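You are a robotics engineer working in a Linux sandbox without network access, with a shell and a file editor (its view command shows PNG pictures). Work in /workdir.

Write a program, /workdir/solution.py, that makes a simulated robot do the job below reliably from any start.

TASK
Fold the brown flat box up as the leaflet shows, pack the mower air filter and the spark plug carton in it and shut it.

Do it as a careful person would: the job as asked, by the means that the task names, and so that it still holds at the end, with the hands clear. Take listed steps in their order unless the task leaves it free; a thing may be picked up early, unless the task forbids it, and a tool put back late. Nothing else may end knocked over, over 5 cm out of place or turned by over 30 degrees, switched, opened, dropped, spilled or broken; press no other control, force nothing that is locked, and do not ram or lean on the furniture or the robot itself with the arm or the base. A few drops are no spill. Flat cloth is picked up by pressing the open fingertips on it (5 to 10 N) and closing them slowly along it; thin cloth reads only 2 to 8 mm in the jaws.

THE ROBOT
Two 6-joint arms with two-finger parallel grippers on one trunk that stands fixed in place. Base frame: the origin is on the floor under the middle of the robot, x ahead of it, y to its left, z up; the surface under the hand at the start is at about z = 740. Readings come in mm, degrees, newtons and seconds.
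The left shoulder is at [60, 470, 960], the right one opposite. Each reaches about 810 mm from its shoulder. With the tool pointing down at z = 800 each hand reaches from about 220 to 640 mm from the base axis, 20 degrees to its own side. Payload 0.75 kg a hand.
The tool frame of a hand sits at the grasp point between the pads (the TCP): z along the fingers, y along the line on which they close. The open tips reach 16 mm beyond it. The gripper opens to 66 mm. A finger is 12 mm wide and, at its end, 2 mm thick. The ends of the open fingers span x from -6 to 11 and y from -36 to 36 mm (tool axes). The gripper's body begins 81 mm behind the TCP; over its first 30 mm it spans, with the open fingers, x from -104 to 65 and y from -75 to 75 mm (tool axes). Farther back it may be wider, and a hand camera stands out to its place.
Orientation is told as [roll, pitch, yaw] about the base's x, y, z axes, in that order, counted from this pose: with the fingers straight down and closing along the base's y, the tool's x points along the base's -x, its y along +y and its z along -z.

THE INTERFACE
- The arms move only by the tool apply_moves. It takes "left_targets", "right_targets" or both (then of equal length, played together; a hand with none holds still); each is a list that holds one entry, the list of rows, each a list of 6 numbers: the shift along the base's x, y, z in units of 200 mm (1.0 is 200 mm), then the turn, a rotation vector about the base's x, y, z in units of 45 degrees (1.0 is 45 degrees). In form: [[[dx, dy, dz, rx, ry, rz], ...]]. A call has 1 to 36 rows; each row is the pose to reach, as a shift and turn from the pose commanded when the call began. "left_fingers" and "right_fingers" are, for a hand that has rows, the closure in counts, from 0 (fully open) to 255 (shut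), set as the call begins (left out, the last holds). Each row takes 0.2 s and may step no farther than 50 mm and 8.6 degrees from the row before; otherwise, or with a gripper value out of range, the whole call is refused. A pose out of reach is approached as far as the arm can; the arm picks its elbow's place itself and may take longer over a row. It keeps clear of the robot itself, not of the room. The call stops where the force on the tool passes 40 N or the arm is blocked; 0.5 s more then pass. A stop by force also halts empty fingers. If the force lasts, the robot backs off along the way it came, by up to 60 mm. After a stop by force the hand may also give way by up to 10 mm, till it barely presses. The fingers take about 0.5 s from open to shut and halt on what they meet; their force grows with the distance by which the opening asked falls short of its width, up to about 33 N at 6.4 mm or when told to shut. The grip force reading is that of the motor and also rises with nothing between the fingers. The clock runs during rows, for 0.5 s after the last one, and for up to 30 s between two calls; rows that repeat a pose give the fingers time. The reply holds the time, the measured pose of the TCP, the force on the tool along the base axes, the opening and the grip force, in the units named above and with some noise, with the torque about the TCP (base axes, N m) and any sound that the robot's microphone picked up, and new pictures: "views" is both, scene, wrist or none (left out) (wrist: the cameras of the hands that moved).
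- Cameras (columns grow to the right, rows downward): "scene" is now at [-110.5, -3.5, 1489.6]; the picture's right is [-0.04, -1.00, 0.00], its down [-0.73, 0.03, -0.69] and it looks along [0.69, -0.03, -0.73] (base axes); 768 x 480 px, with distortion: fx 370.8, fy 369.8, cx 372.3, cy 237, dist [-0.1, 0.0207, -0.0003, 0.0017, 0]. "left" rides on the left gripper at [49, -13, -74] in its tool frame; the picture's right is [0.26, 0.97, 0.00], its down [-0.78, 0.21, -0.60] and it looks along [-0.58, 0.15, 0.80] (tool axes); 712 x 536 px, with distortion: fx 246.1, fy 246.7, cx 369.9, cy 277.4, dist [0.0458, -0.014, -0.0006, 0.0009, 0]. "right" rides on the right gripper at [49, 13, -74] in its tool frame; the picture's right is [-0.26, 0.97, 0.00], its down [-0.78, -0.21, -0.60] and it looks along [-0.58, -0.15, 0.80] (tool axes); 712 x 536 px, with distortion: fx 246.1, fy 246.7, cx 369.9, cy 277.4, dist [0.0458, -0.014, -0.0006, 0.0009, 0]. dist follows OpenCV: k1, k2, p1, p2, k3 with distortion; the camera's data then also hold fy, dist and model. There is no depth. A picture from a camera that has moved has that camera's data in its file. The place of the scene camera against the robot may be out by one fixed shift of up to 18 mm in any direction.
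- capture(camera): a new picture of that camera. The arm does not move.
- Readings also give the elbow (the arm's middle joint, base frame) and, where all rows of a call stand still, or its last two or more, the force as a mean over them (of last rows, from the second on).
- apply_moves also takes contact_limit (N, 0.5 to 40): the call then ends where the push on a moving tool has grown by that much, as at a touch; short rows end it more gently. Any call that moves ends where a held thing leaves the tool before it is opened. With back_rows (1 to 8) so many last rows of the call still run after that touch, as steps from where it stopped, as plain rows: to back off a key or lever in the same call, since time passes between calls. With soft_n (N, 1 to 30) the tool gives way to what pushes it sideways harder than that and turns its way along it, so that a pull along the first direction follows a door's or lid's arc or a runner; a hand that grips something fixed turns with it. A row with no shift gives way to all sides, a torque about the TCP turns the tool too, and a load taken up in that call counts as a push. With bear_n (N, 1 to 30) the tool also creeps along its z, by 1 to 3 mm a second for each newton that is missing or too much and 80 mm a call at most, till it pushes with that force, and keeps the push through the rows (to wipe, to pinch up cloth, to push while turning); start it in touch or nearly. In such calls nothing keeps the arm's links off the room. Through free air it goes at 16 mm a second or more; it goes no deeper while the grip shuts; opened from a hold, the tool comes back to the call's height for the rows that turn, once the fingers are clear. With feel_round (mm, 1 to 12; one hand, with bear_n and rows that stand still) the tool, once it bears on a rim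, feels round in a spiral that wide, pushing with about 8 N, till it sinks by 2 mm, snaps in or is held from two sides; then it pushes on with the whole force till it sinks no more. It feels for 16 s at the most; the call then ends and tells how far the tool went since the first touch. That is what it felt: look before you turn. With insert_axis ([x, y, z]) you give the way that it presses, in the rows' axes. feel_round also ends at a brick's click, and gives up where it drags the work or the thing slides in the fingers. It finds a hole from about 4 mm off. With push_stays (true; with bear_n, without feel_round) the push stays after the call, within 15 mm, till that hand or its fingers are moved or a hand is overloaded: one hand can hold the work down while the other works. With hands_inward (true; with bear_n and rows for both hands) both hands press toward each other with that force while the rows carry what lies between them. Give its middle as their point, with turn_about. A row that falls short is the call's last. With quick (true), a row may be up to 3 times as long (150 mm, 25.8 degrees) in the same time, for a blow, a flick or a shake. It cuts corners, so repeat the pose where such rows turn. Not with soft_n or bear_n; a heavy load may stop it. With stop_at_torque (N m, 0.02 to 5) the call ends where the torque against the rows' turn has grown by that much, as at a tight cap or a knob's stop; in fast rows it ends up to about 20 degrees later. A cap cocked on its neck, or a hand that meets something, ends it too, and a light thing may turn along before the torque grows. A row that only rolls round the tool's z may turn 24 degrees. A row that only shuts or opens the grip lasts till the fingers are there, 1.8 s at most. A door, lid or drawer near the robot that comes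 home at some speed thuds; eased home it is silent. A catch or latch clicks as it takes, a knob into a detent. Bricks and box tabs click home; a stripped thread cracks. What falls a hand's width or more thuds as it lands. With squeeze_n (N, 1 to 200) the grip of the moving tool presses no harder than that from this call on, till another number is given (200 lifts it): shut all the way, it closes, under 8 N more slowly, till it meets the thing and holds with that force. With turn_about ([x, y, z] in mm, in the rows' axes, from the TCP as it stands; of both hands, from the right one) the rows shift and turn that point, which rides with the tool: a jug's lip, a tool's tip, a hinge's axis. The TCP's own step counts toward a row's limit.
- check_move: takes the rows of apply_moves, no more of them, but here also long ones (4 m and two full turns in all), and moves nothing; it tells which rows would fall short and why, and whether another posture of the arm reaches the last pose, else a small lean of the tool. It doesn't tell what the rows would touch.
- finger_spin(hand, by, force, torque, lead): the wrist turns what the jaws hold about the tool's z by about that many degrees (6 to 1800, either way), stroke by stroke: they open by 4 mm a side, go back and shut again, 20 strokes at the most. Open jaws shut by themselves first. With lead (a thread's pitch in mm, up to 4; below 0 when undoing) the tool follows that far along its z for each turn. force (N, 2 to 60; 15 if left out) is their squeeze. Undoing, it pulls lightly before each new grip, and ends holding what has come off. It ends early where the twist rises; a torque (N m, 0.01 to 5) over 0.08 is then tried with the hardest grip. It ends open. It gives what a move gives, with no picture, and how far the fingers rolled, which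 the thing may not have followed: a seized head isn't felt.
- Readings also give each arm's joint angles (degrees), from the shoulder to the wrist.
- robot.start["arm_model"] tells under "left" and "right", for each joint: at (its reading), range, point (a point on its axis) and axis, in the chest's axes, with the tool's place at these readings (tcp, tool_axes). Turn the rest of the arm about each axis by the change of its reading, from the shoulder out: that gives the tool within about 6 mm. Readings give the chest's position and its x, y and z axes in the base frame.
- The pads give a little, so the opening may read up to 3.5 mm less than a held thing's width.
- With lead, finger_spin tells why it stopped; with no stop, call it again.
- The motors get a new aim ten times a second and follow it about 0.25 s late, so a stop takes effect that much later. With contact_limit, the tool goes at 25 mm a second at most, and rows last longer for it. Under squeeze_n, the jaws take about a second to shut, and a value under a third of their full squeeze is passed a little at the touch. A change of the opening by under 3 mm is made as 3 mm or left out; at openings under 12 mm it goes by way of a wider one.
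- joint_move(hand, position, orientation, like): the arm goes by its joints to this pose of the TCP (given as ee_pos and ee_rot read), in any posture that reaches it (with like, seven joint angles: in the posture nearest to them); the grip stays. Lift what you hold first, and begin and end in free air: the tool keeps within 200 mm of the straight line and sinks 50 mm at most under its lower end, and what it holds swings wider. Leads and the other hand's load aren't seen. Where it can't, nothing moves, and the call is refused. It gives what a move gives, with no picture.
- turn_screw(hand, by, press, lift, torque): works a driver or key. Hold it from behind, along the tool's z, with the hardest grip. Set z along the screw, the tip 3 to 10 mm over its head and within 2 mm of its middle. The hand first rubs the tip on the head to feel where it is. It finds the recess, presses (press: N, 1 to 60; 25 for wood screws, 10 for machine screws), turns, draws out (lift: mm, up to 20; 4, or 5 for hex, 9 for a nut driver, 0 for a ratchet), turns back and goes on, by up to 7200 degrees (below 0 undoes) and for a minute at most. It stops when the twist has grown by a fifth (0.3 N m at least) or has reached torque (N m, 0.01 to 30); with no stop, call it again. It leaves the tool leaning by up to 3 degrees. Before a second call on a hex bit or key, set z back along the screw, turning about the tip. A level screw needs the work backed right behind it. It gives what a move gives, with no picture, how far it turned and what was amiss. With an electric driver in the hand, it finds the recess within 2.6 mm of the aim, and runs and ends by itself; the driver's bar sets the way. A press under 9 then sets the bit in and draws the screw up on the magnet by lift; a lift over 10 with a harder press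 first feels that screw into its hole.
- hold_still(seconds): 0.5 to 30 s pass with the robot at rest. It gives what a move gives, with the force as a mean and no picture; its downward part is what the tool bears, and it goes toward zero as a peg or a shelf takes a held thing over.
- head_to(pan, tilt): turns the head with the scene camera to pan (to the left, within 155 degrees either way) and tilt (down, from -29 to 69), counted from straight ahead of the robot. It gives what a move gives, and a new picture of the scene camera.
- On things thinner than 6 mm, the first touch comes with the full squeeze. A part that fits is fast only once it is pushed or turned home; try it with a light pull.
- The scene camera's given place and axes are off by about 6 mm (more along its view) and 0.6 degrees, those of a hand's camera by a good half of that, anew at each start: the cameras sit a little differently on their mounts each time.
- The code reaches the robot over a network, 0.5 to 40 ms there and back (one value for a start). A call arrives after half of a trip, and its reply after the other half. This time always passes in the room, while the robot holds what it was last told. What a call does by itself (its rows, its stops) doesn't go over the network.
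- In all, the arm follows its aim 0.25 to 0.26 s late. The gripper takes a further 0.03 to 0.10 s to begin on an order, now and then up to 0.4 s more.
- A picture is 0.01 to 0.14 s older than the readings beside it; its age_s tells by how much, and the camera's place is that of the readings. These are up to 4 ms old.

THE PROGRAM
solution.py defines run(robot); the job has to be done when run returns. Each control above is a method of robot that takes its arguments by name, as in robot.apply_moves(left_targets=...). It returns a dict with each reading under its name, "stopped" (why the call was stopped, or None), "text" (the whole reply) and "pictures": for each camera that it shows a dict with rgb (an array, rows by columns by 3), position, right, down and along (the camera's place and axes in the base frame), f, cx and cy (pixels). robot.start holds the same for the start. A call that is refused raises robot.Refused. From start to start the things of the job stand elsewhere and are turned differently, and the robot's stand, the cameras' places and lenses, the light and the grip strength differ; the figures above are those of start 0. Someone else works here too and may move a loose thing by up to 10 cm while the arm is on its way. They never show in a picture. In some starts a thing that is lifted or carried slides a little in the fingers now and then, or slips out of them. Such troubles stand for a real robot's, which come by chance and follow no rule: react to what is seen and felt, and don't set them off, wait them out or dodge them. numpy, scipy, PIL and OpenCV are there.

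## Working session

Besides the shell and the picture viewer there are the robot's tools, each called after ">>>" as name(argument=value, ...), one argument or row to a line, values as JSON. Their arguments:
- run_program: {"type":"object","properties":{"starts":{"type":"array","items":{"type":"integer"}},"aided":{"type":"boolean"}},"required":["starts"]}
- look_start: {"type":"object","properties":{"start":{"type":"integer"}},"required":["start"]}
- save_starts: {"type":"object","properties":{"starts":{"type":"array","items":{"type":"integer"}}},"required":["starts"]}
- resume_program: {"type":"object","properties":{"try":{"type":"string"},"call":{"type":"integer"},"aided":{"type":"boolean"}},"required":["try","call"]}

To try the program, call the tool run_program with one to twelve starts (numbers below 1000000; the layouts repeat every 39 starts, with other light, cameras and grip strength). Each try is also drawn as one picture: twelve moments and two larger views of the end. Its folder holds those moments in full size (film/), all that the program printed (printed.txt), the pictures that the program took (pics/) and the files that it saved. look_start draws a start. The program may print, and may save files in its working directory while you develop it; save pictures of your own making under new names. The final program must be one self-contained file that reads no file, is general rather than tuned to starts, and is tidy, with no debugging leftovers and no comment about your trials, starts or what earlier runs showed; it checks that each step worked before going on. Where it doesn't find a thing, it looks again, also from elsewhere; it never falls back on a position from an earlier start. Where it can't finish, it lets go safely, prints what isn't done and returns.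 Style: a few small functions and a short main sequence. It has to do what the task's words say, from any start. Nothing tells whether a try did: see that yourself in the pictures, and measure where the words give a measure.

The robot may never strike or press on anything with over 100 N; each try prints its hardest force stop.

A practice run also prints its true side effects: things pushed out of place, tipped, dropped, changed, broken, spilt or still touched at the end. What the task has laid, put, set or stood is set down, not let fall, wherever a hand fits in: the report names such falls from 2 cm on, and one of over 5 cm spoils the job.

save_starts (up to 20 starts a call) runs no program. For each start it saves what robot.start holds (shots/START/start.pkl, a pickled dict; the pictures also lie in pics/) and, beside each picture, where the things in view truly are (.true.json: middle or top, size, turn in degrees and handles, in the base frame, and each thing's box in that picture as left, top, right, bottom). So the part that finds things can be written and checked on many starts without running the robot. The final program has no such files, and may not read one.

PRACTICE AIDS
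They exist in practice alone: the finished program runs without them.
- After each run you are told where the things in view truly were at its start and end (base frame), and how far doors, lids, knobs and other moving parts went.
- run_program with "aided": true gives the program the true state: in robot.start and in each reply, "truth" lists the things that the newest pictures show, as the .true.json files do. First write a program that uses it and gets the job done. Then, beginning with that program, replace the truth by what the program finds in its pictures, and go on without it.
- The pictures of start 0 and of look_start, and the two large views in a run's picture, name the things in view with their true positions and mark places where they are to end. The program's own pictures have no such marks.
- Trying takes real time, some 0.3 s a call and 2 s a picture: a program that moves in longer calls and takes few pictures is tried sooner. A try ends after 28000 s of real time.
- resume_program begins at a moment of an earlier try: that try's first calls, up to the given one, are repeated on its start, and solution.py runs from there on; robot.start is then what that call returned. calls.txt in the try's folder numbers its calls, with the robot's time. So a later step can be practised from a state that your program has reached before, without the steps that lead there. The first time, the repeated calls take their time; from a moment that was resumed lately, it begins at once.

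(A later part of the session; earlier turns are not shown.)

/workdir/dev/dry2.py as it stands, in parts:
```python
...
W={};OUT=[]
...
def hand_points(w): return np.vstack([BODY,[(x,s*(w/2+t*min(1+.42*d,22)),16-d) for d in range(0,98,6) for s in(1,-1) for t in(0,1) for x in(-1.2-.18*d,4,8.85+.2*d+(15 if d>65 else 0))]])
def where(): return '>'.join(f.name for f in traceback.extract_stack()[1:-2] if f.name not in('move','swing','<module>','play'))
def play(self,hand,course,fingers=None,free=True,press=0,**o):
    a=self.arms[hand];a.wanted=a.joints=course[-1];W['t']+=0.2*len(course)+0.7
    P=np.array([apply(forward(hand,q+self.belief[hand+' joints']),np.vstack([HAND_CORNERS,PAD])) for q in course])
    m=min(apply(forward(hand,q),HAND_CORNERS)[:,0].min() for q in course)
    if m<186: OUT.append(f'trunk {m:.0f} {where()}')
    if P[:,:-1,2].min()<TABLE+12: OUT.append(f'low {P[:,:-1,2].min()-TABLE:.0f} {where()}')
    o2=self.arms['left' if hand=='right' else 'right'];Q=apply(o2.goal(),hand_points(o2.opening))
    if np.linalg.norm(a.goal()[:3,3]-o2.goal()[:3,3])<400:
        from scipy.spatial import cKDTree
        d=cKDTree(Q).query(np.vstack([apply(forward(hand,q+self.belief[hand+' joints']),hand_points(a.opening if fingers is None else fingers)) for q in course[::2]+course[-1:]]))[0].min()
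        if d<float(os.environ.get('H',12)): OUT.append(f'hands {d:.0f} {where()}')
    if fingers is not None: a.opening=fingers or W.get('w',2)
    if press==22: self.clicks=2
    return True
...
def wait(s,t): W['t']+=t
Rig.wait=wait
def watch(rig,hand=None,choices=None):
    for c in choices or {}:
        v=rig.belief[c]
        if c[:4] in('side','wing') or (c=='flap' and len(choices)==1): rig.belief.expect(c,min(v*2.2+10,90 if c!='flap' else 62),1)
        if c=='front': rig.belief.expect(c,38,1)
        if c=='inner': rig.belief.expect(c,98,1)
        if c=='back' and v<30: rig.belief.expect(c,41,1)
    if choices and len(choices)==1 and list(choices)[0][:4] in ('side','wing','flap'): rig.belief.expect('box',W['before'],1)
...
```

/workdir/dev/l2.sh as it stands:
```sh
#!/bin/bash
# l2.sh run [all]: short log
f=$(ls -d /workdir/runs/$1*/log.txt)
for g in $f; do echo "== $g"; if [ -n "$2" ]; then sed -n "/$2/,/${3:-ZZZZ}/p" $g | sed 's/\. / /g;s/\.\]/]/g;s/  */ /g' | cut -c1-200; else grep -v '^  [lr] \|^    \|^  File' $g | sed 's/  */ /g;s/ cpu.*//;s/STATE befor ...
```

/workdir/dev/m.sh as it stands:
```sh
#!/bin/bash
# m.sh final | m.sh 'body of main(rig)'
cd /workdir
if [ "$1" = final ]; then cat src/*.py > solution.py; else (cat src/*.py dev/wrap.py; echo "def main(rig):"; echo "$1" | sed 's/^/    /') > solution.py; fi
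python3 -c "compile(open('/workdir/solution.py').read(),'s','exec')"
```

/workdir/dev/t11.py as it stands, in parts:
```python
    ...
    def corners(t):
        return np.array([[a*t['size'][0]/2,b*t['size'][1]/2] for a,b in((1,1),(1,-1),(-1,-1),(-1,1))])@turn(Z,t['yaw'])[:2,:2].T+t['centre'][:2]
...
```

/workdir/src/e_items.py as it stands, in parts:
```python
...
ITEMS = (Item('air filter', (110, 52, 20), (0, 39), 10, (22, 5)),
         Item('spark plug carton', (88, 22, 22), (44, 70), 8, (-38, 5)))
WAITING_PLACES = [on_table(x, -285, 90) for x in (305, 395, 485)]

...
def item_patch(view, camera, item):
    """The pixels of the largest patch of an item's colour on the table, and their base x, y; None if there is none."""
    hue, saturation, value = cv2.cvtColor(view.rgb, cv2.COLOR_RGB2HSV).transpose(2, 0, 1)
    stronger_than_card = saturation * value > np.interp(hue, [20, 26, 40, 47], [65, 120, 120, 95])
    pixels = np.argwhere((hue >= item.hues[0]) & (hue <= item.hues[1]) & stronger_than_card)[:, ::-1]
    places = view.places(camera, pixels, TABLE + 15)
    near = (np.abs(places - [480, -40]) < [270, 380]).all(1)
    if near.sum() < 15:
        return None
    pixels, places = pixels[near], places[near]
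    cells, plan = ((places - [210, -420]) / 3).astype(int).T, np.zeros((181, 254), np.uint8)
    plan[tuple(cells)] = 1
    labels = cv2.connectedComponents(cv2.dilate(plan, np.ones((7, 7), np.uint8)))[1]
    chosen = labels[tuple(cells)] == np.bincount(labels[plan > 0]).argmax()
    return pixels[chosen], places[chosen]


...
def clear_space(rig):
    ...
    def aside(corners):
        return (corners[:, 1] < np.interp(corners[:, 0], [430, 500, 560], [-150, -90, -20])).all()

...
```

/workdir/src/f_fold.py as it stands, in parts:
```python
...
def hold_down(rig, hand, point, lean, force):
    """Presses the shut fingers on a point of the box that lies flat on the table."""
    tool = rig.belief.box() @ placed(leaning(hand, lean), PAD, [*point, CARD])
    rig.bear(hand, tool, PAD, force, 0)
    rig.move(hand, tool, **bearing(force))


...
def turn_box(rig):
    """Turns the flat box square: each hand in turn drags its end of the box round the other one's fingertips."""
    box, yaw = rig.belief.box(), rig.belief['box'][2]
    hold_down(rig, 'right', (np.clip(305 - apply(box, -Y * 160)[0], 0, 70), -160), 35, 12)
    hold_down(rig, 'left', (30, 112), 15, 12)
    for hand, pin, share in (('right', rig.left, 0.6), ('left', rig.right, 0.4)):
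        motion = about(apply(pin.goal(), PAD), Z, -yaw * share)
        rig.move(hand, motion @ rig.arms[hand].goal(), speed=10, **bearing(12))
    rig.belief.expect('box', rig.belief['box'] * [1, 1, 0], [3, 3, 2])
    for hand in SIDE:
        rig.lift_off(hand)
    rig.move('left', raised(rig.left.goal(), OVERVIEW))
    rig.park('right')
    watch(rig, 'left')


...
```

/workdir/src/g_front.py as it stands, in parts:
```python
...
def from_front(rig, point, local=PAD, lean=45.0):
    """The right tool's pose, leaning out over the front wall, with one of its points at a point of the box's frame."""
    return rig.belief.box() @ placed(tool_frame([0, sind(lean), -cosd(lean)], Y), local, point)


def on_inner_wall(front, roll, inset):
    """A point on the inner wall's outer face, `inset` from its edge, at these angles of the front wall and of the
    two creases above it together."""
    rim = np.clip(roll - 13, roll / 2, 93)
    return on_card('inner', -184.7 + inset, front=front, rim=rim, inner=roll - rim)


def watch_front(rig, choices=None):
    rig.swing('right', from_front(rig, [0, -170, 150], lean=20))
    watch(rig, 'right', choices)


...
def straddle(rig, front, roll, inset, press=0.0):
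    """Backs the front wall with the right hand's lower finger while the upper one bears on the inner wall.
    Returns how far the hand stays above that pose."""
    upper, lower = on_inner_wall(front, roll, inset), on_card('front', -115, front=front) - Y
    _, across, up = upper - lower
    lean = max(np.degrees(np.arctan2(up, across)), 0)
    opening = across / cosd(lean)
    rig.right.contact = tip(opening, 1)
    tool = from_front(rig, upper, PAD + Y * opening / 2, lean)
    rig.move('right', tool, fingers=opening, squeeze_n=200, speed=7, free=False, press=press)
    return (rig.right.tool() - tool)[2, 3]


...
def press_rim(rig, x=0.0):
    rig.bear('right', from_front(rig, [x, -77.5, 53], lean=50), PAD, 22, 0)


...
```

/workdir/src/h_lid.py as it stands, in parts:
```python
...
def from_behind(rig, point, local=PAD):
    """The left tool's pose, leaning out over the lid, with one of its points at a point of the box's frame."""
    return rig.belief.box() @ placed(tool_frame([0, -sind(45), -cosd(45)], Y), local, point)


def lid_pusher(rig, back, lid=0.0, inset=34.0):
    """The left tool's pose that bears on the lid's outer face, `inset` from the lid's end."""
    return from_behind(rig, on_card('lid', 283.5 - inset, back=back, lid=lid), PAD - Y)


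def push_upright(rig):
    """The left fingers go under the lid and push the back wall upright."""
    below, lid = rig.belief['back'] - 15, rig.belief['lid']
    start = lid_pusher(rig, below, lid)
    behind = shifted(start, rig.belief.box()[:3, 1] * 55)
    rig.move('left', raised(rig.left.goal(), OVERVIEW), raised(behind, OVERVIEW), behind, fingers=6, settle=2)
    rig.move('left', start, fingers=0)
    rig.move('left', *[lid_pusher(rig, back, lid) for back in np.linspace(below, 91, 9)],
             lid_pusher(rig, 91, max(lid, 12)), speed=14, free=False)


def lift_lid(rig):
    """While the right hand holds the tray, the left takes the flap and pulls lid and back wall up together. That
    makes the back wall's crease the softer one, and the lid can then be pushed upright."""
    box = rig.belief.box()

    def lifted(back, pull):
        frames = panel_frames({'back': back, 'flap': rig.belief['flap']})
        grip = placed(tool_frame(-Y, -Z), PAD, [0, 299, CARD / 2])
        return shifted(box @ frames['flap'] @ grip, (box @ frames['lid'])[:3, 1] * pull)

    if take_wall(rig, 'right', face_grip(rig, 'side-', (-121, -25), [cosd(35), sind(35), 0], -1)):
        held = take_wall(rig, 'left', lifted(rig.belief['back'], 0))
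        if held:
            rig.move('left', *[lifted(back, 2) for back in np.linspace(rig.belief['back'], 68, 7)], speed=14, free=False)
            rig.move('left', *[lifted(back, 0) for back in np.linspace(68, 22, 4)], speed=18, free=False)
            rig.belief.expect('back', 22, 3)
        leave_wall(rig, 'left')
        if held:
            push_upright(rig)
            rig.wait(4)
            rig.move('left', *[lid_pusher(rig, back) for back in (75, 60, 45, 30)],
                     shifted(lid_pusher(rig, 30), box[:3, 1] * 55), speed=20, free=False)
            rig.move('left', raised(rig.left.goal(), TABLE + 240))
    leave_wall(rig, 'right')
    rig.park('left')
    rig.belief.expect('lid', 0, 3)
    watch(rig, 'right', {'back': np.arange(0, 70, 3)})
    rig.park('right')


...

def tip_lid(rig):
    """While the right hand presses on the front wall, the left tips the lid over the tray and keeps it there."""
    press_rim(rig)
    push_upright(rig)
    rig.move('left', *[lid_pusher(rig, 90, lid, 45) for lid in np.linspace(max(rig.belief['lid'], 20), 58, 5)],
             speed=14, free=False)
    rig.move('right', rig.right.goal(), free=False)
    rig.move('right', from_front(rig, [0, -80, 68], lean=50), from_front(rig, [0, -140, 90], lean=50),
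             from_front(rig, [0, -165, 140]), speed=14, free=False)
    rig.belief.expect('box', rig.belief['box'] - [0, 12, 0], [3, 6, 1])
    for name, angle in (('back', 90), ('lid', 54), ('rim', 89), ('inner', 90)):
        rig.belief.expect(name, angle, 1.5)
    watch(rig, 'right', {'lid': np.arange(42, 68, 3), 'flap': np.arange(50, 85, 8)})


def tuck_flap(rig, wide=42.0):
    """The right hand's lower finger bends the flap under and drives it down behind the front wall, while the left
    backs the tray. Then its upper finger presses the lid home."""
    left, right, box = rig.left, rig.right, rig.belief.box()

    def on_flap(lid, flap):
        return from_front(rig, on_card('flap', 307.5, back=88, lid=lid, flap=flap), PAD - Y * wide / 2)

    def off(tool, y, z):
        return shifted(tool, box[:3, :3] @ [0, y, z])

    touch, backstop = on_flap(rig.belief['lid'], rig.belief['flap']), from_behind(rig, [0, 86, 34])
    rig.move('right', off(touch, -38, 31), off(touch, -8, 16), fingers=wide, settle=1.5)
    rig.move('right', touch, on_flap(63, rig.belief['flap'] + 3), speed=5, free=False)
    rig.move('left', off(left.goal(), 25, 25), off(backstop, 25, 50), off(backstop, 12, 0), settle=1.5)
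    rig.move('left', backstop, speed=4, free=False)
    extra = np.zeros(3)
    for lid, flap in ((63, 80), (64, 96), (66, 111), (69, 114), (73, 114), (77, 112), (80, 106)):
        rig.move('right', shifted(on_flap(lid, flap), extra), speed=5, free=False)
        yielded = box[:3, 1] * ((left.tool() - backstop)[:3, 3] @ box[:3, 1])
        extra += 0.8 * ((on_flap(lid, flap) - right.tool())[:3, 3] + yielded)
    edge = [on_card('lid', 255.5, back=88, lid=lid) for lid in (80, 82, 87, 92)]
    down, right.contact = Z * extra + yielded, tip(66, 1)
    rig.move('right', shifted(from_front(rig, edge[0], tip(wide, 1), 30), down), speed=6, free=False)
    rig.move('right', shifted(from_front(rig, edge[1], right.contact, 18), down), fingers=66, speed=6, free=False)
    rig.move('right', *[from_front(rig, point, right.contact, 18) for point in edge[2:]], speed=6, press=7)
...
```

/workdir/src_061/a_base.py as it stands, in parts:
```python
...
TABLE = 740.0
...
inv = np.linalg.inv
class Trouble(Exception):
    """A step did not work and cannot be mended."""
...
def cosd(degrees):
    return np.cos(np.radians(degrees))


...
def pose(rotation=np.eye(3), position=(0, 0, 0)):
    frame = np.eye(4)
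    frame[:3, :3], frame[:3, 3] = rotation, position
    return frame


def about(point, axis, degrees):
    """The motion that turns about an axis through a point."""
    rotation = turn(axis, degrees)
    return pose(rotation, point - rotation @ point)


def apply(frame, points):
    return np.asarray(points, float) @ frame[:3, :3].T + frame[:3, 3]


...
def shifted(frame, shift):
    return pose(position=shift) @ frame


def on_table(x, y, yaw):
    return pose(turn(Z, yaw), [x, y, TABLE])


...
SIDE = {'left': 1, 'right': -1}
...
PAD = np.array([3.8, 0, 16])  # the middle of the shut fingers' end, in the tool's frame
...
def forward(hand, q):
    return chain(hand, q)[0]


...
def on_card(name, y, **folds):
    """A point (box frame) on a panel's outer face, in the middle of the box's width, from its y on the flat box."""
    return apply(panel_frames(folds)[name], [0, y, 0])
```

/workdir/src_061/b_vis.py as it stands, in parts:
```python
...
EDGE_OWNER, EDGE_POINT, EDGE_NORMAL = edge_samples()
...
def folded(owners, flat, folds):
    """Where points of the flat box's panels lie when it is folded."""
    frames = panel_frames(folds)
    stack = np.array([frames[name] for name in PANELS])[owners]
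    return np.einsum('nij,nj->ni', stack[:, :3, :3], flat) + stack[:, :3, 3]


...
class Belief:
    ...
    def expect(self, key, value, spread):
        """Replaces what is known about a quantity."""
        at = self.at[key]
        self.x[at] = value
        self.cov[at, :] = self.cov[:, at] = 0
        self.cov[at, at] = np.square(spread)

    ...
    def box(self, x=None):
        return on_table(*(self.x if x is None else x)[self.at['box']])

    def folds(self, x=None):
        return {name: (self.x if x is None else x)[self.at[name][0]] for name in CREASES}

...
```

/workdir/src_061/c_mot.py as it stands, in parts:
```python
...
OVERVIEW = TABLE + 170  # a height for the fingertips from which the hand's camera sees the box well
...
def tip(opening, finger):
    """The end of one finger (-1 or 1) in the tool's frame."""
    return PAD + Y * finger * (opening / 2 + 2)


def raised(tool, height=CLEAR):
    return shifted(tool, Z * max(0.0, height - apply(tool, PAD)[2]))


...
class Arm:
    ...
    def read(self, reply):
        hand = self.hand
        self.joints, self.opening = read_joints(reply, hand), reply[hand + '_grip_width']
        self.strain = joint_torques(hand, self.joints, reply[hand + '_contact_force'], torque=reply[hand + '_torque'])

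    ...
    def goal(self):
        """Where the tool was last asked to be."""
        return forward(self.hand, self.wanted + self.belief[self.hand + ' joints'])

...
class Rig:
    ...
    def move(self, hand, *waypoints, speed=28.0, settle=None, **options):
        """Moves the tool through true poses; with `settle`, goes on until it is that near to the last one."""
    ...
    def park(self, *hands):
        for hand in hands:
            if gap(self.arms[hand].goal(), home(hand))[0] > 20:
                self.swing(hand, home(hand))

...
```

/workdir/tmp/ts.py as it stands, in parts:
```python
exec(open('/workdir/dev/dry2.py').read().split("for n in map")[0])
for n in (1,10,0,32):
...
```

View /workdir/tmp/v.png

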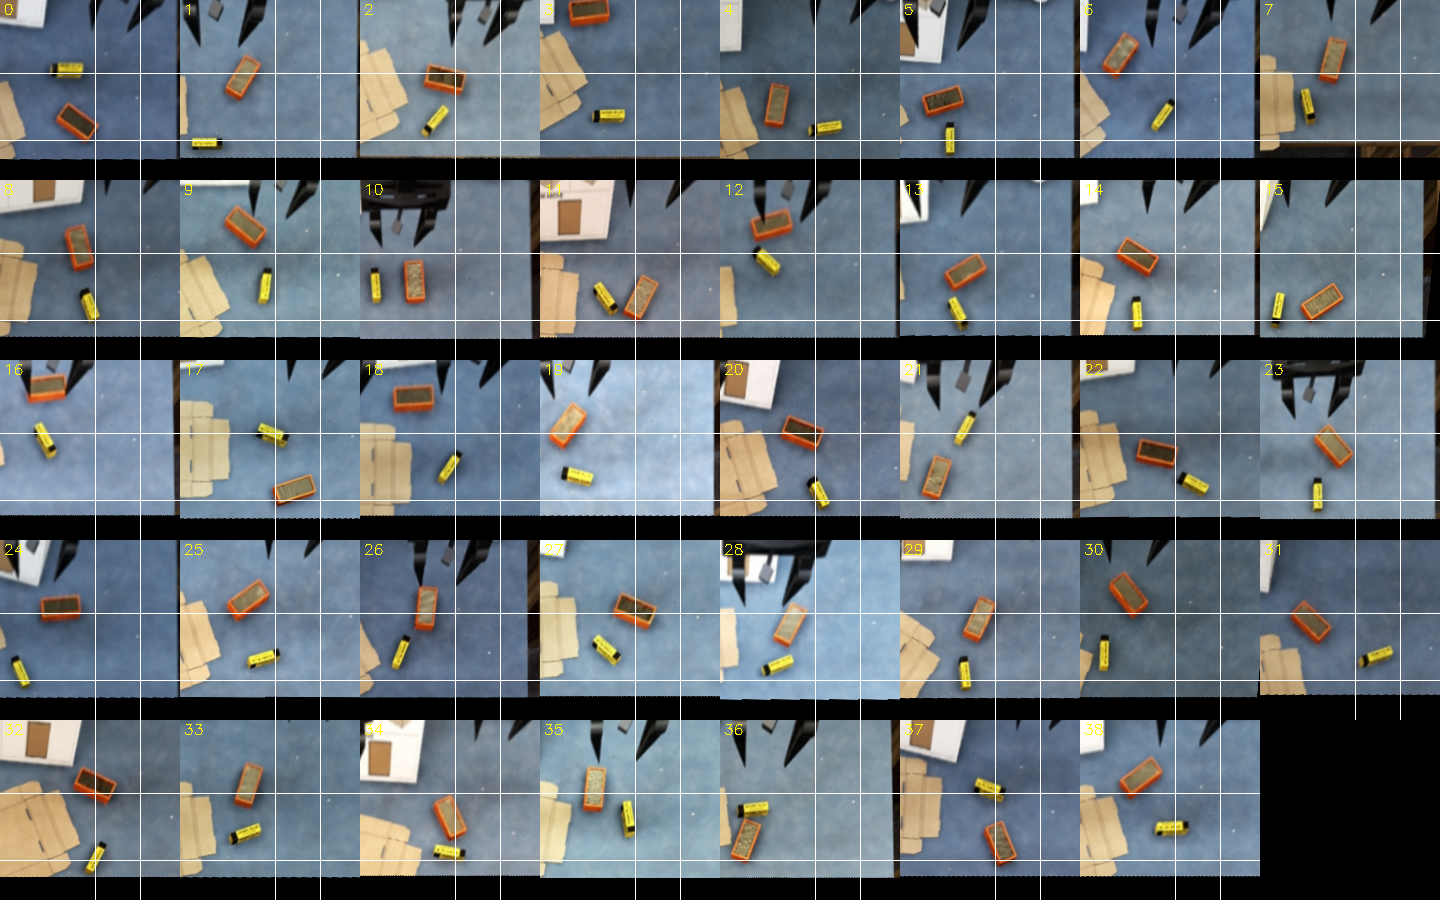

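```bash
cd /workdir && python3 - <<'EOF'
def sub(f,a,b):
    s=open(f).read(); assert s.count(a)==1,(f,a,s.count(a)); open(f,'w').write(s.replace(a,b))
sub('src/e_items.py','on_table(x, -285, 90)','on_table(x, -335, 90)')
sub('src/e_items.py','near = (np.abs(places - [480, -40]) < [270, 380]).all(1)','near = (np.abs(places - [480, -50]) < [270, 390]).all(1)')
sub('src/e_items.py','((places - [210, -420]) / 3).astype(int).T, np.zeros((181, 254), np.uint8)','((places - [210, -440]) / 3).astype(int).T, np.zeros((181, 261), np.uint8)')
sub('src/e_items.py','np.interp(corners[:, 0], [430, 500, 560], [-150, -90, -20])','np.interp(corners[:, 0], [425, 440, 500, 560], [-265, -150, -90, -20])')
sub('src/f_fold.py',"box, yaw = rig.belief.box(), rig.belief['box'][2]\n    hold_down(rig, 'right'","box, yaw = rig.belief.box(), rig.belief['box'][2] - 7\n    hold_down(rig, 'right'")
sub('src/f_fold.py','''drags its end of the box round the other one's fingertips."""''','''drags its end of the box round the other one's fingertips,
    a little too far, as the arms give."""''')
sub('dev/dry2.py',"    if fingers is not None: a.opening","""    if 'carry' not in where() and 'survey' not in where():
        H=np.vstack([apply(forward(hand,q+self.belief[hand+' joints']),hand_points(a.opening if fingers is None else fingers)) for q in course])
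        H=H[H[:,2]<TABLE+50]
        for it in ITEMS:
            if len(H) and 'shut_lid' not in where():
                d=np.linalg.norm(np.maximum(np.abs(apply(inv(W[it.name]),H)-[0,0,it.size[2]/2])-np.array(it.size)/2,0),axis=1).min()
                if d<15: OUT.append(f'item {it.name[0]} {d:.0f} {where()}')
    if fingers is not None: a.opening""")
sub('dev/dry2.py',"def watch(rig,hand=None,choices=None):\n","""def watch(rig,hand=None,choices=None):
    B=apply(rig.belief.box(),folded(EDGE_OWNER,EDGE_POINT,rig.belief.folds()))
    for it in ITEMS:
        d=np.linalg.norm(np.maximum(np.abs(apply(inv(W[it.name]),B)-[0,0,it.size[2]/2])-np.array(it.size)/2,0),axis=1).min()
        if d<25 and 'pack' not in where() and 'shut' not in where(): OUT.append(f'box-item {it.name[0]} {d:.0f} {where()}')
""")
EOF
python3 dev/dry2.py $(seq 0 19) > tmp/d1.txt 2>&1 & cd /workdir; python3 dev/dry2.py $(seq 20 38) > tmp/d2.txt 2>&1; wait; cat tmp/d1.txt tmp/d2.txt | cut -c1-260
```

```text
3 1230 drag
6 1253 drag
12 1228 drag
16 1227 drag
18 1229 drag
19 1257 drag
```

```bash
cd /workdir && python3 - <<'EOF'
def sub(f,a,b):
    s=open(f).read(); assert s.count(a)==1,(f,a,s.count(a)); open(f,'w').write(s.replace(a,b))
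sub('src/g_front.py','''def on_inner_wall(''','''def spanning(rig, upper, lower):
    """The right tool's pose and opening that put its fingertips on two points of the box's frame."""
    _, across, up = upper - lower
    lean = max(np.degrees(np.arctan2(up, across)), 0)
    opening = across / cosd(lean)
    rig.right.contact = tip(opening, 1)
    return from_front(rig, upper, PAD + Y * opening / 2, lean), opening


def on_inner_wall(''')
sub('src/g_front.py','''    upper, lower = on_inner_wall(front, roll, inset), on_card('front', -115, front=front) - Y
    _, across, up = upper - lower
    lean = max(np.degrees(np.arctan2(up, across)), 0)
    opening = across / cosd(lean)
    rig.right.contact = tip(opening, 1)
    tool = from_front(rig, upper, PAD + Y * opening / 2, lean)
''','''    tool, opening = spanning(rig, on_inner_wall(front, roll, inset), on_card('front', -115, front=front) - Y)
''')
s=open('src/h_lid.py').read()
a=s.index('def push_upright');b=s.index('def lift_lid')
s=s[:a]+'''def push_upright(rig):
    """The left fingers go under the lid and push the back wall upright; says whether nothing was in the way.
    A lid that is already bent is pushed near its crease, or its wings would catch on the ears."""
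    below, lid = rig.belief['back'] - 15, rig.belief['lid']
    way = [lid_pusher(rig, back, lid, 34 if lid < 25 else 122) for back in np.linspace(below, 91, 9)]
    behind = shifted(way[0], rig.belief.box()[:3, 1] * 55)
    rig.move('left', raised(rig.left.goal(), OVERVIEW), raised(behind, OVERVIEW), behind, fingers=6, settle=2)
    rig.move('left', way[0], fingers=0)
    return rig.move('left', *way, lid_pusher(rig, 91, max(lid, 0) + 12), speed=14, free=False)


def release_lid(rig):
    """The left fingers let the lid spring back slowly and leave it."""
    box, tool = rig.belief.box(), rig.left.goal()
    way = [about(apply(box, Y * 81.5), box[:3, 0], -angle) @ tool for angle in (15, 30, 45, 60)]
    way = [pose(tool[:3, :3], step[:3, 3]) for step in way]
    rig.move('left', *way, shifted(way[-1], box[:3, 1] * 55), speed=20, free=False)
    rig.move('left', raised(rig.left.goal(), TABLE + 240))


'''+s[b:]
open('src/h_lid.py','w').write(s)
EOF
python3 - <<'EOF'
exec(open('/workdir/src/a_base.py').read())
np.set_printoptions(precision=1,suppress=True)
for lid,flap in ((63,63),(64,80),(65,96),(66,112),(70,115),(74,115),(78,113),(82,106)):
    f=dict(back=88,lid=lid,flap=flap);u,l=on_card('lid',261.5,**f),on_card('flap',305.5,**f);d=u-l
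    print(lid,flap,u[1:],l[1:],'lean',round(np.degrees(np.arctan2(d[2],d[1]))),'w',round(np.linalg.norm(d)),'tip',on_card('flap',324.3,**f)[1:])
for b,l in((91,12),(75,0),(60,0),(45,0),(30,0),(91,62)): print(b,l,on_card('lid',249.5,back=b,lid=l))
EOF
```

```text
63 63 [-30.6 115.3] [-69.7 113.6] lean 2 w 39 tip [-85.3 103.1]
64 80 [-31.8 113.3] [-66.6 105.9] lean 12 w 36 tip [-78.2  91.1]
65 96 [-32.8 111.3] [-62.4  99.9] lean 21 w 32 tip [-69.1  82.4]
66 112 [-33.9 109.2] [-57.3  95.7] lean 30 w 27 tip [-58.6  76.9]
70 115 [-37.7 100.9] [-59.   85.7] lean 35 w 26 tip [-58.  67.]
74 115 [-40.9  92.4] [-61.1  75.7] lean 40 w 26 tip [-58.8  57.1]
78 113 [-43.5  83.6] [-63.3  65.5] lean 42 w 27 tip [-60.3  47. ]
82 106 [-45.5  74.7] [-66.7  55. ] lean 43 w 29 tip [-64.7  36.3]
91 12 [  0.   55.3 166.8]
75 0 [  0.  126.4 163.4]
60 0 [  0.  166.8 146.2]
45 0 [  0.  201.4 119.2]
30 0 [  0.  227.7  84.2]
91 62 [  0.  -24.7 105.9]
```

```bash
cd /workdir && python3 - <<'EOF'
s=open('src/h_lid.py').read()
a=s.index('def release_lid');b=s.index('def lift_lid')
s=s[:a]+s[b:]
a=s.index('def tip_lid')
s=s[:a]+'''def tip_lid(rig):
    """While the right hand presses on the front wall, the left tips the lid over the tray and keeps it there.
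    Says whether that worked."""
    angles = np.linspace(max(rig.belief['lid'] + 12, 20), max(rig.belief['lid'] + 12, 58), 5)
    press_rim(rig)
    tipped = push_upright(rig) and rig.move('left', *[lid_pusher(rig, 90, lid, 45) for lid in angles],
                                            speed=14, free=False)
    if not tipped:
        rig.move('left', shifted(rig.left.goal(), rig.belief.box()[:3, 1] * 200), speed=14, free=False)
    rig.move('right', rig.right.goal(), free=False)
    rig.move('right', from_front(rig, [0, -80, 68], lean=50), from_front(rig, [0, -140, 90], lean=50),
             from_front(rig, [0, -165, 140]), speed=14, free=False)
    if tipped:
        rig.belief.expect('box', rig.belief['box'] - [0, 5, 0], [3, 6, 1])
        for name, angle in (('back', 90), ('lid', angles[-1]), ('rim', 89), ('inner', 90)):
            rig.belief.expect(name, angle, 1.5)
        watch(rig, 'right', {'lid': angles[-1] + np.arange(-12, 10, 3), 'flap': np.arange(42, 85, 8)})
    return tipped


def tuck_flap(rig):
    """The right hand takes the lid over by its flap, and the left backs the tray. With one fingertip on the lid and
    one on the flap, the right hand bends the flap under, drives it down behind the front wall and presses the lid."""
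    left, right, box = rig.left, rig.right, rig.belief.box()
    lid, flap = rig.belief['lid'], rig.belief['flap']

    def off(tool, y, z):
        return shifted(tool, box[:3, :3] @ [0, y, z])

    def on_lid(lid):
        return on_card('lid', 261.5, back=88, lid=lid)

    def on_flap(lid, flap):
        return on_card('flap', 305.5, back=88, lid=lid, flap=flap)

    touch = [from_front(rig, point, PAD - Y * 21) for point in (on_flap(lid, flap), on_flap(max(63, lid + 3), flap + 3))]
    backstop = from_behind(rig, [0, 86, 34])
    rig.move('right', off(touch[0], -38, 31), off(touch[0], -8, 16), fingers=42, squeeze_n=200, settle=1.5)
    rig.move('right', *touch, speed=5, free=False)
    rig.move('left', off(left.goal(), 25, 25), off(backstop, 25, 50), off(backstop, 12, 0), settle=1.5)
    rig.move('left', backstop, speed=4, free=False)
    extra = np.zeros(3)
    for lid, flap in ((65, 92), (66, 110), (67, 114), (71, 115), (75, 115), (79, 113), (83, 106)):
        tool, opening = spanning(rig, on_lid(lid), on_flap(lid, flap))
        rig.move('right', shifted(tool, extra), fingers=opening - 1, speed=5, free=False)
        yielded = box[:3, 1] * ((left.tool() - backstop)[:3, 3] @ box[:3, 1])
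        extra += 0.7 * ((tool - right.tool())[:3, 3] + yielded)
    rig.move('right', shifted(from_front(rig, on_lid(83), right.contact, 16), Z * extra + yielded), speed=6, free=False)
    right.contact = tip(66, 1)
    rig.move('right', shifted(from_front(rig, on_lid(84), right.contact, 16), Z * extra + yielded), fingers=66,
             speed=6, free=False)
    rig.move('right', *[from_front(rig, on_lid(lid), right.contact, 16) for lid in (88, 92)], speed=6, press=7)
    rig.move('left', off(left.goal(), 40, 50), off(left.goal(), 120, 140), free=False)
    rig.move('right', off(right.goal(), 0, 45), off(right.goal(), -100, 100), speed=10, free=False)


def shut_lid(rig):
    for _ in range(4):
        watch_front(rig, {name: rig.belief[name] + np.arange(-9, 10, 3) for name in ('back', 'lid')})
        if tip_lid(rig):
            tuck_flap(rig)
        rig.park(*SIDE)
        rig.wait(5)
        for name, angle in (('back', 88), ('lid', 93), ('flap', 86)):
            rig.belief.expect(name, angle, 2)
        watch(rig, choices={'back': np.arange(40, 92, 8), 'lid': np.arange(5, 95, 8)})
        if rig.belief['back'] + rig.belief['lid'] > 174:
            return
        rig.belief.expect('flap', 58, 5)
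    raise Trouble('the lid does not stay shut')
'''
open('src/h_lid.py','w').write(s)
EOF
python3 dev/dry2.py 3 7 29; dev/m.sh 'auto(rig);steps(rig,shut_lid)'
```

```text
3 1235 drag
```

```bash
cd /workdir && dev/m.sh "steps(rig,survey) if rig.reply['clock']<1 else (auto(rig),steps(rig,shut_lid))"
```

```text
(no output)
```

>>> resume_program(
  try="062_start3",
  call=791,
  aided=true,
)

```text
start 3: the program ran to its end; ended at 1648 s after 39 calls; force stops 2, the hardest at 40 N; side effects: none; picture: runs/063_start3/film.png
truly, at the start (base frame, mm): brown flat box middle [431.0, 70.0, 741.0], turned 29.0 degrees; mower air filter middle [643.0, -135.0, 750.0], turned -83.0 degrees; brown flat box inside top [430.0, 72.0, 743.0], turned 29.0 degrees; spark plug carton middle [343.0, -189.0, 751.0], turned -89.0 degrees; brown flat box left back ear middle [278.0, 106.0, 741.0], turned to 0.0 degrees (shut 90.0, open 0.0); brown flat box back wall middle [379.0, 163.0, 741.0], turned to -0.0 degrees (shut 90.0, open 0.0); brown flat box left side middle [329.0, 14.0, 741.0], turned to 0.0 degrees (shut 90.0, open 0.0); brown flat box left lid wing middle [236.0, 203.0, 741.0], turned to 0.0 degrees (shut 90.0, open 0.0); brown flat box lid middle [330.0, 251.0, 741.0], turned to -0.0 degrees (shut 90.0, open 0.0); brown flat box right back ear middle [481.0, 219.0, 741.0], turned to 0.0 degrees (shut 90.0, open 0.0); brown flat box left front ear middle [382.0, -80.0, 741.0], turned to -0.0 degrees (shut 90.0, open 0.0); brown flat box right side middle [532.0, 127.0, 741.0], turned to 0.0 degrees (shut 90.0, open 0.0); brown flat box right lid wing middle [421.0, 306.0, 741.0], turned to 0.0 degrees (shut 90.0, open 0.0);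 brown flat box front wall middle [483.0, -23.0, 741.0], turned to -0.0 degrees (shut 90.0, open 0.0); brown flat box lid flap middle [283.0, 336.0, 741.0], turned to 0.0 degrees (shut 90.0, open 0.0); brown flat box inner wall middle [509.0, -71.0, 741.0], turned to -0.0 degrees (shut 90.0, open 0.0)
truly, at the end (base frame, mm): brown flat box middle [358.0, 38.0, 741.0], turned -2.0 degrees; mower air filter middle [378.0, 45.0, 753.0], turned -91.0 degrees; brown flat box inside top [358.0, 40.0, 743.0], turned -2.0 degrees; spark plug carton middle [318.0, 47.0, 754.0], turned -91.0 degrees; brown flat box back wall middle [360.0, 121.0, 766.0], turned to 87.7 degrees (shut 90.0, open 0.0); brown flat box left back ear middle [296.0, 118.0, 766.0], turned to 89.7 degrees (shut 90.0, open 0.0); brown flat box right back ear middle [423.0, 115.0, 766.0], turned to 89.5 degrees (shut 90.0, open 0.0); brown flat box lid middle [358.0, 45.0, 788.0], turned to 94.2 degrees (shut 90.0, open 0.0); brown flat box wall top middle [355.0, -40.0, 791.0], turned to 88.1 degrees (shut 90.0, open 0.0); brown flat box left lid wing middle [271.0, 45.0, 769.0], turned to 89.5 degrees (shut 90.0, open 0.0); brown flat box front wall middle [355.0, -44.0, 766.0], turned to 89.4 degrees (shut 90.0, open 0.0); brown flat box left side middle [266.0, 41.0, 766.0], turned to 89.5 degrees (shut 90.0, open 0.0); brown flat box left front ear middle [293.0, -38.0, 766.0], turned to 89.6 degrees (shut 90.0, open 0.0); brown flat box inner wall middle [356.0, -36.0, 767.0], turned to 91.0 degrees (shut 90.0, open 0.0); brown flat box right front ear middle [417.0, -42.0, 766.0], turned to 89.6 degrees (shut 90.0, open 0.0); brown flat box lid flap middle [356.0, -32.0, 765.0], turned to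 85.6 degrees (shut 90.0, open 0.0)
truly, parts that move: brown flat box left back ear turns from 90 (shut) to 0 (open) degrees: 0 at the start, -17.3 to 154 on the way, 89.7 at the end; brown flat box back wall turns from 90 (shut) to 0 (open) degrees: -0 at the start, -1.6 to 90.5 on the way, 87.7 at the end; brown flat box left side turns from 90 (shut) to 0 (open) degrees: 0 at the start, 0 to 142.5 on the way, 89.5 at the end; brown flat box left lid wing turns from 90 (shut) to 0 (open) degrees: 0 at the start, 0 to 152.4 on the way, 89.5 at the end; brown flat box lid turns from 90 (shut) to 0 (open) degrees: -0 at the start, -0.5 to 94.2 on the way, 94.2 at the end; brown flat box right back ear turns from 90 (shut) to 0 (open) degrees: 0 at the start, -14.3 to 150.9 on the way, 89.5 at the end; brown flat box left front ear turns from 90 (shut) to 0 (open) degrees: -0 at the start, -17.3 to 146 on the way, 89.6 at the end; brown flat box right side turns from 90 (shut) to 0 (open) degrees: 0 at the start, 0 to 141.4 on the way, 90.8 at the end
done
```

```bash
cd /workdir && dev/l2.sh 063_start3 'before shut_lid' | cut -c1-170
```

```text
== /workdir/runs/063_start3/log.txt
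STATE before shut_lid call 791 clock 1558.9 real 0
 r [ -1 -187 138] [ -1 -151 151] e [-1 1 -5] P 0 F [-4 -5 -0] w 38.2 t 1562 B[358, 41, 741]0 F[378, 48, 753]-90 C[318, 49, 754]-90 front=89.5 rim=81.7 inner=97.3 flap=60.
LOOK [0, 1] ok 432/2 187/0 [364.3 42.2 -0.2] front=88 rim=84 inner=94 back=40 lid=1 flap=61 side+=91 front ear+=90 back ear+=91 wing+=90 side-=89 front ear-=90 back ear-=
STATE before tip_lid call 794 clock 1562.5 real 8
 r [ -2 -76 84] e [-2 1 0] P 0 F [ 0 -0 2] w 0.0 t 1569 back=41.1 back ear-=90.4
 r [ 1 -77 59] e [1 0 0] P 0 F [-3 -1 -1] w 0.0 t 1572 
 r [ 3 -77 56] e [3 1 3] P 0 F [-2 -1 2] w 0.0 t 1574 
 r [ 2 -78 53] e [ 2 -0 -0] P 22 F [ 1 2 16] w 0.0 t 1575 rim=84.3 inner=94.9
 l [ 2 287 75] [ 2 291 71] e [2 0 0] P 0 F [1 0 1] w 6.0 t 1580 B[358, 41, 742]0 rim=86.9 inner=92.3
 l [ -2 235 70] e [-2 1 -3] P 0 F [-5 1 3] w 0.0 t 1582 
 l [ -0 57 164] e [-0 3 -2] P 0 F [-6 4 2] w 0.0 t 1586 rim=87.8 inner=91.4 back=90.5 lid=12.1
 l [ 1 -6 108] e [ 1 2 -1] P 0 F [-5 5 3] w 0.0 t 1589 lid=57.1
 r [ 4 -76 54] e [3 1 1] P 0 F [-3 -3 3] w 0.0 t 1591 B[358, 40, 741]0 F[378, 47, 753]-90
 r [ 2 -165 142] e [2 0 2] P 0 F [-0 1 -4] w 0.0 t 1594 B[358, 39, 741]0 F[378, 46, 753]-90 C[318, 48, 754]-90
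LOOK [2, 3] ok 292/3 142/1 [364.8 39.8 -0.2] rim=89 inner=90 back=90 lid=58 flap=57 | TRUE B[358, 39, 741]0 cpu 3.4
STATE before tuck_flap call 808 clock 1593.7 real 60
 r [ 0 -70 146] [ 0 -41 175] e [ 0 1 -0] P 0 F [4 2 0] w 41.5 t 1601 B[358, 38, 741]0 C[319, 47, 754]-90
 r [ 0 -71 117] [ 0 -41 147] e [ 0 -1 3] P 0 F [1 1 3] w 41.4 t 1603 lid=60.6
 l [ 1 98 34] e [ 1 -0 0] P 0 F [-4 3 3] w 0.0 t 1606 
 l [ 1 87 34] e [ 1 1 -0] P 0 F [-4 3 4] w 0.0 t 1607 
 r [ 1 -66 102] [ 1 -36 113] e [ 1 -3 2] P 0 F [-6 -9 2] w 31.6 t 1610 B[359, 40, 741]0 F[379, 47, 753]-90 C[319, 48, 754]-90 back=85.8 lid=69.0 flap=74.5
 r [ 2 -58 98] [ 1 -34 112] e [ 2 -3 3] P 0 F [5 3 0] w 27.1 t 1612 B[360, 40, 741]0 C[320, 48, 754]-90 back=84.5 lid=70.3 flap=102.6 back ear+=89.3 back ear-=89.2
 r [ 2 -56 96] [ 2 -33 110] e [ 3 -2 6] P 0 F [ 4 0 -0] w 27.1 t 1613 lid=71.0 flap=110.2
 r [ 2 -59 84] [ 2 -38 100] e [ 5 -3 6] P 0 F [ 3 -1 2] w 27.0 t 1615 F[380, 47, 753]-90 back=85.3 lid=74.9 flap=111.8 wing-=89.8
 r [ 1 -62 69] [ 1 -41 87] e [ 5 -4 2] P 0 F [ 3 -3 4] w 27.0 t 1616 B[359, 41, 741]-1 F[379, 47, 753]-90 C[319, 49, 754]-90 back=86.1 lid=79.8 flap=113.1 wing+=89.2
 r [ 1 -63 62] [ 1 -43 80] e [ 6 -4 2] P 0 F [ 3 -2 3] w 27.0 t 1618 F[379, 48, 753]-90 lid=82.5
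 r [ 0 -65 52] [ 0 -45 70] e [ 6 -4 1] P 0 F [ 3 -3 3] w 26.8 t 1619 F[379, 48, 753]-91 C[319, 50, 754]-91 back=86.8 lid=86.0 flap=109.2
 r [ 1 -75 65] [ 1 -49 73] e [ 1 -2 2] P 0 F [-5 -7 0] w 26.6 t 1622 B[358, 40, 741]-1 F[378, 47, 753]-91 C[318, 49, 754]-91 lid=84.7 flap=91.5
 r [ -0 -109 53] [ -1 -46 72] e [-0 1 3] P 0 F [ 6 7 -2] w 65.7 t 1624 F[378, 46, 753]-91
 r [ -2 -117 31] [ -2 -54 49] e [-2 -4 -2] P 7 F [1 1 3] w 65.7 t 1626 B[358, 38, 741]-2 F[378, 45, 753]-91 C[318, 47, 754]-91 back=87.8 lid=93.6 flap=86.2 back ear-=89.8
 l [ -2 206 175] e [-2 -0 1] P 0 F [ 1 -1 -4] w 0.0 t 1628 
 r [ 0 -213 134] [ -0 -150 152] e [-0 -0 1] P 0 F [ 5 5 -2] w 65.5 t 1633 lid=94.2 flap=85.6
 l [-35 358 243] e [-5 -2 -1] P 0 F [ 1 0 -3] w 0.0 t 1636 
 r [ -28 -473 245] [ -29 -407 245] e [-2 -0 1] P 0 F [5 2 1] w 65.5 t 1639 
LOOK [4] ok 327/4 [363.9 39.7 -2 ] back=88 lid=91 flap=86 | TRUE B[358, 38, 741]-2 !!wing-=90 cpu 2.8
DONE
STATE before end call 829 clock 1644.9 real 154
PEEK [5] 
```

```bash
cd /workdir; dev/m.sh "steps(rig,survey)"; cat > dev/l3.sh <<'EOF'
#!/bin/bash
# very short log: steps, pinch results, stops, bad looks
for g in $(ls -d /workdir/runs/$1*/log.txt); do python3 - "$g" <<'PY'
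import sys,re
out=[];last=''
for l in open(sys.argv[1]):
    if l.startswith('STATE before'):
        m=re.match(r'STATE before (\S+) *(\S*).*call (\d+) clock (\d+)',l);n=m[1]
        if n in('survey','clear_space','fold_sides','fold_ears','roll_front','crease_lid','raise_lid','pack','shut_lid','end'): out.append(f'\n[{n} {m[3]} t{m[4]}]')
        elif n=='pinch':
            if last!=m[2]: out.append(f'{m[2]}@{m[3]}:')
            last=m[2]
        elif n!='slide_box': out.append(f'{n}@{m[3]}');last=''
    elif l.startswith('LOOK'):
        if 'BAD' in l: out.append('BAD'+re.search(r'\[[\d, ]+\]',l)[0])
        else:
            if last and (m:=re.search(re.escape(last)+r'=(-?\d+)',l.split('|')[0])): out.append(m[1])
            out+= [x for x in re.findall(r'!!.+?=-?\d+',l) if 'ear' not in x and x not in out[-4:]]
    elif l.startswith('STOP'): out.append('(F'+re.search(r'at (\d+) N',l)[1]+')' if ' N ' in l and 'limit' in l else '(slip)' if 'left the tool' in l else '('+l[5:70].strip()+')')
    elif l.startswith('HEARD'): out.append('<'+l[6:].strip()+'>')
    elif l.startswith('CAL'): out.append(' '.join(l.split()[:3]))
    elif l.startswith('ITEM') and 'None' in l: out.append('noitem'+l.split()[1])
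    elif 'Trouble' in l and 'raise' not in l or 'Error' in l or l.startswith('DONE'): out.append(l.strip())
print(sys.argv[1].split('/')[3],' '.join(out))
PY
done
EOF
chmod +x dev/l3.sh; dev/l3.sh 062_start3
```

```text
062_start3 
[survey 0 t0] CAL left True CAL right True 
[clear_space 29 t64] carry@32 
[fold_sides 49 t94] side+@72: 5 11 28 (slip) 66 81 85 side-@192: 8 30 68 77 84 
[fold_ears 284 t511] fold_ear@303 fold_ear@318 fold_ear@335 fold_ear@345 
[roll_front 357 t729] raise_front@367 push_over@393 (slip) seat_inner_wall@414 <click, click> 
[crease_lid 432 t886] wing+@442: 7 20 (slip) 42 68 89 wing-@543: 12 25 (slip) 66 (F40) (F40) 65 97 !!wing-=91 flap@634: 8 32 55 61 
[raise_lid 701 t1378] lift_lid@714 
[pack 740 t1466] carry@742 carry@753 carry@772 
[shut_lid 791 t1558] tip_lid@792 tuck_flap@807 (slip) !!flap=51 !!lid=50 !!wing-=89 !!back=49 tip_lid@830 (F41) (F42) BAD[107, 108] BAD[107, 108] BAD[109, 110] BAD[109, 110] BAD[111, 112] BAD[111, 112] <run_path>.Trouble: the box is not found again 
[end 854 t1698]
```

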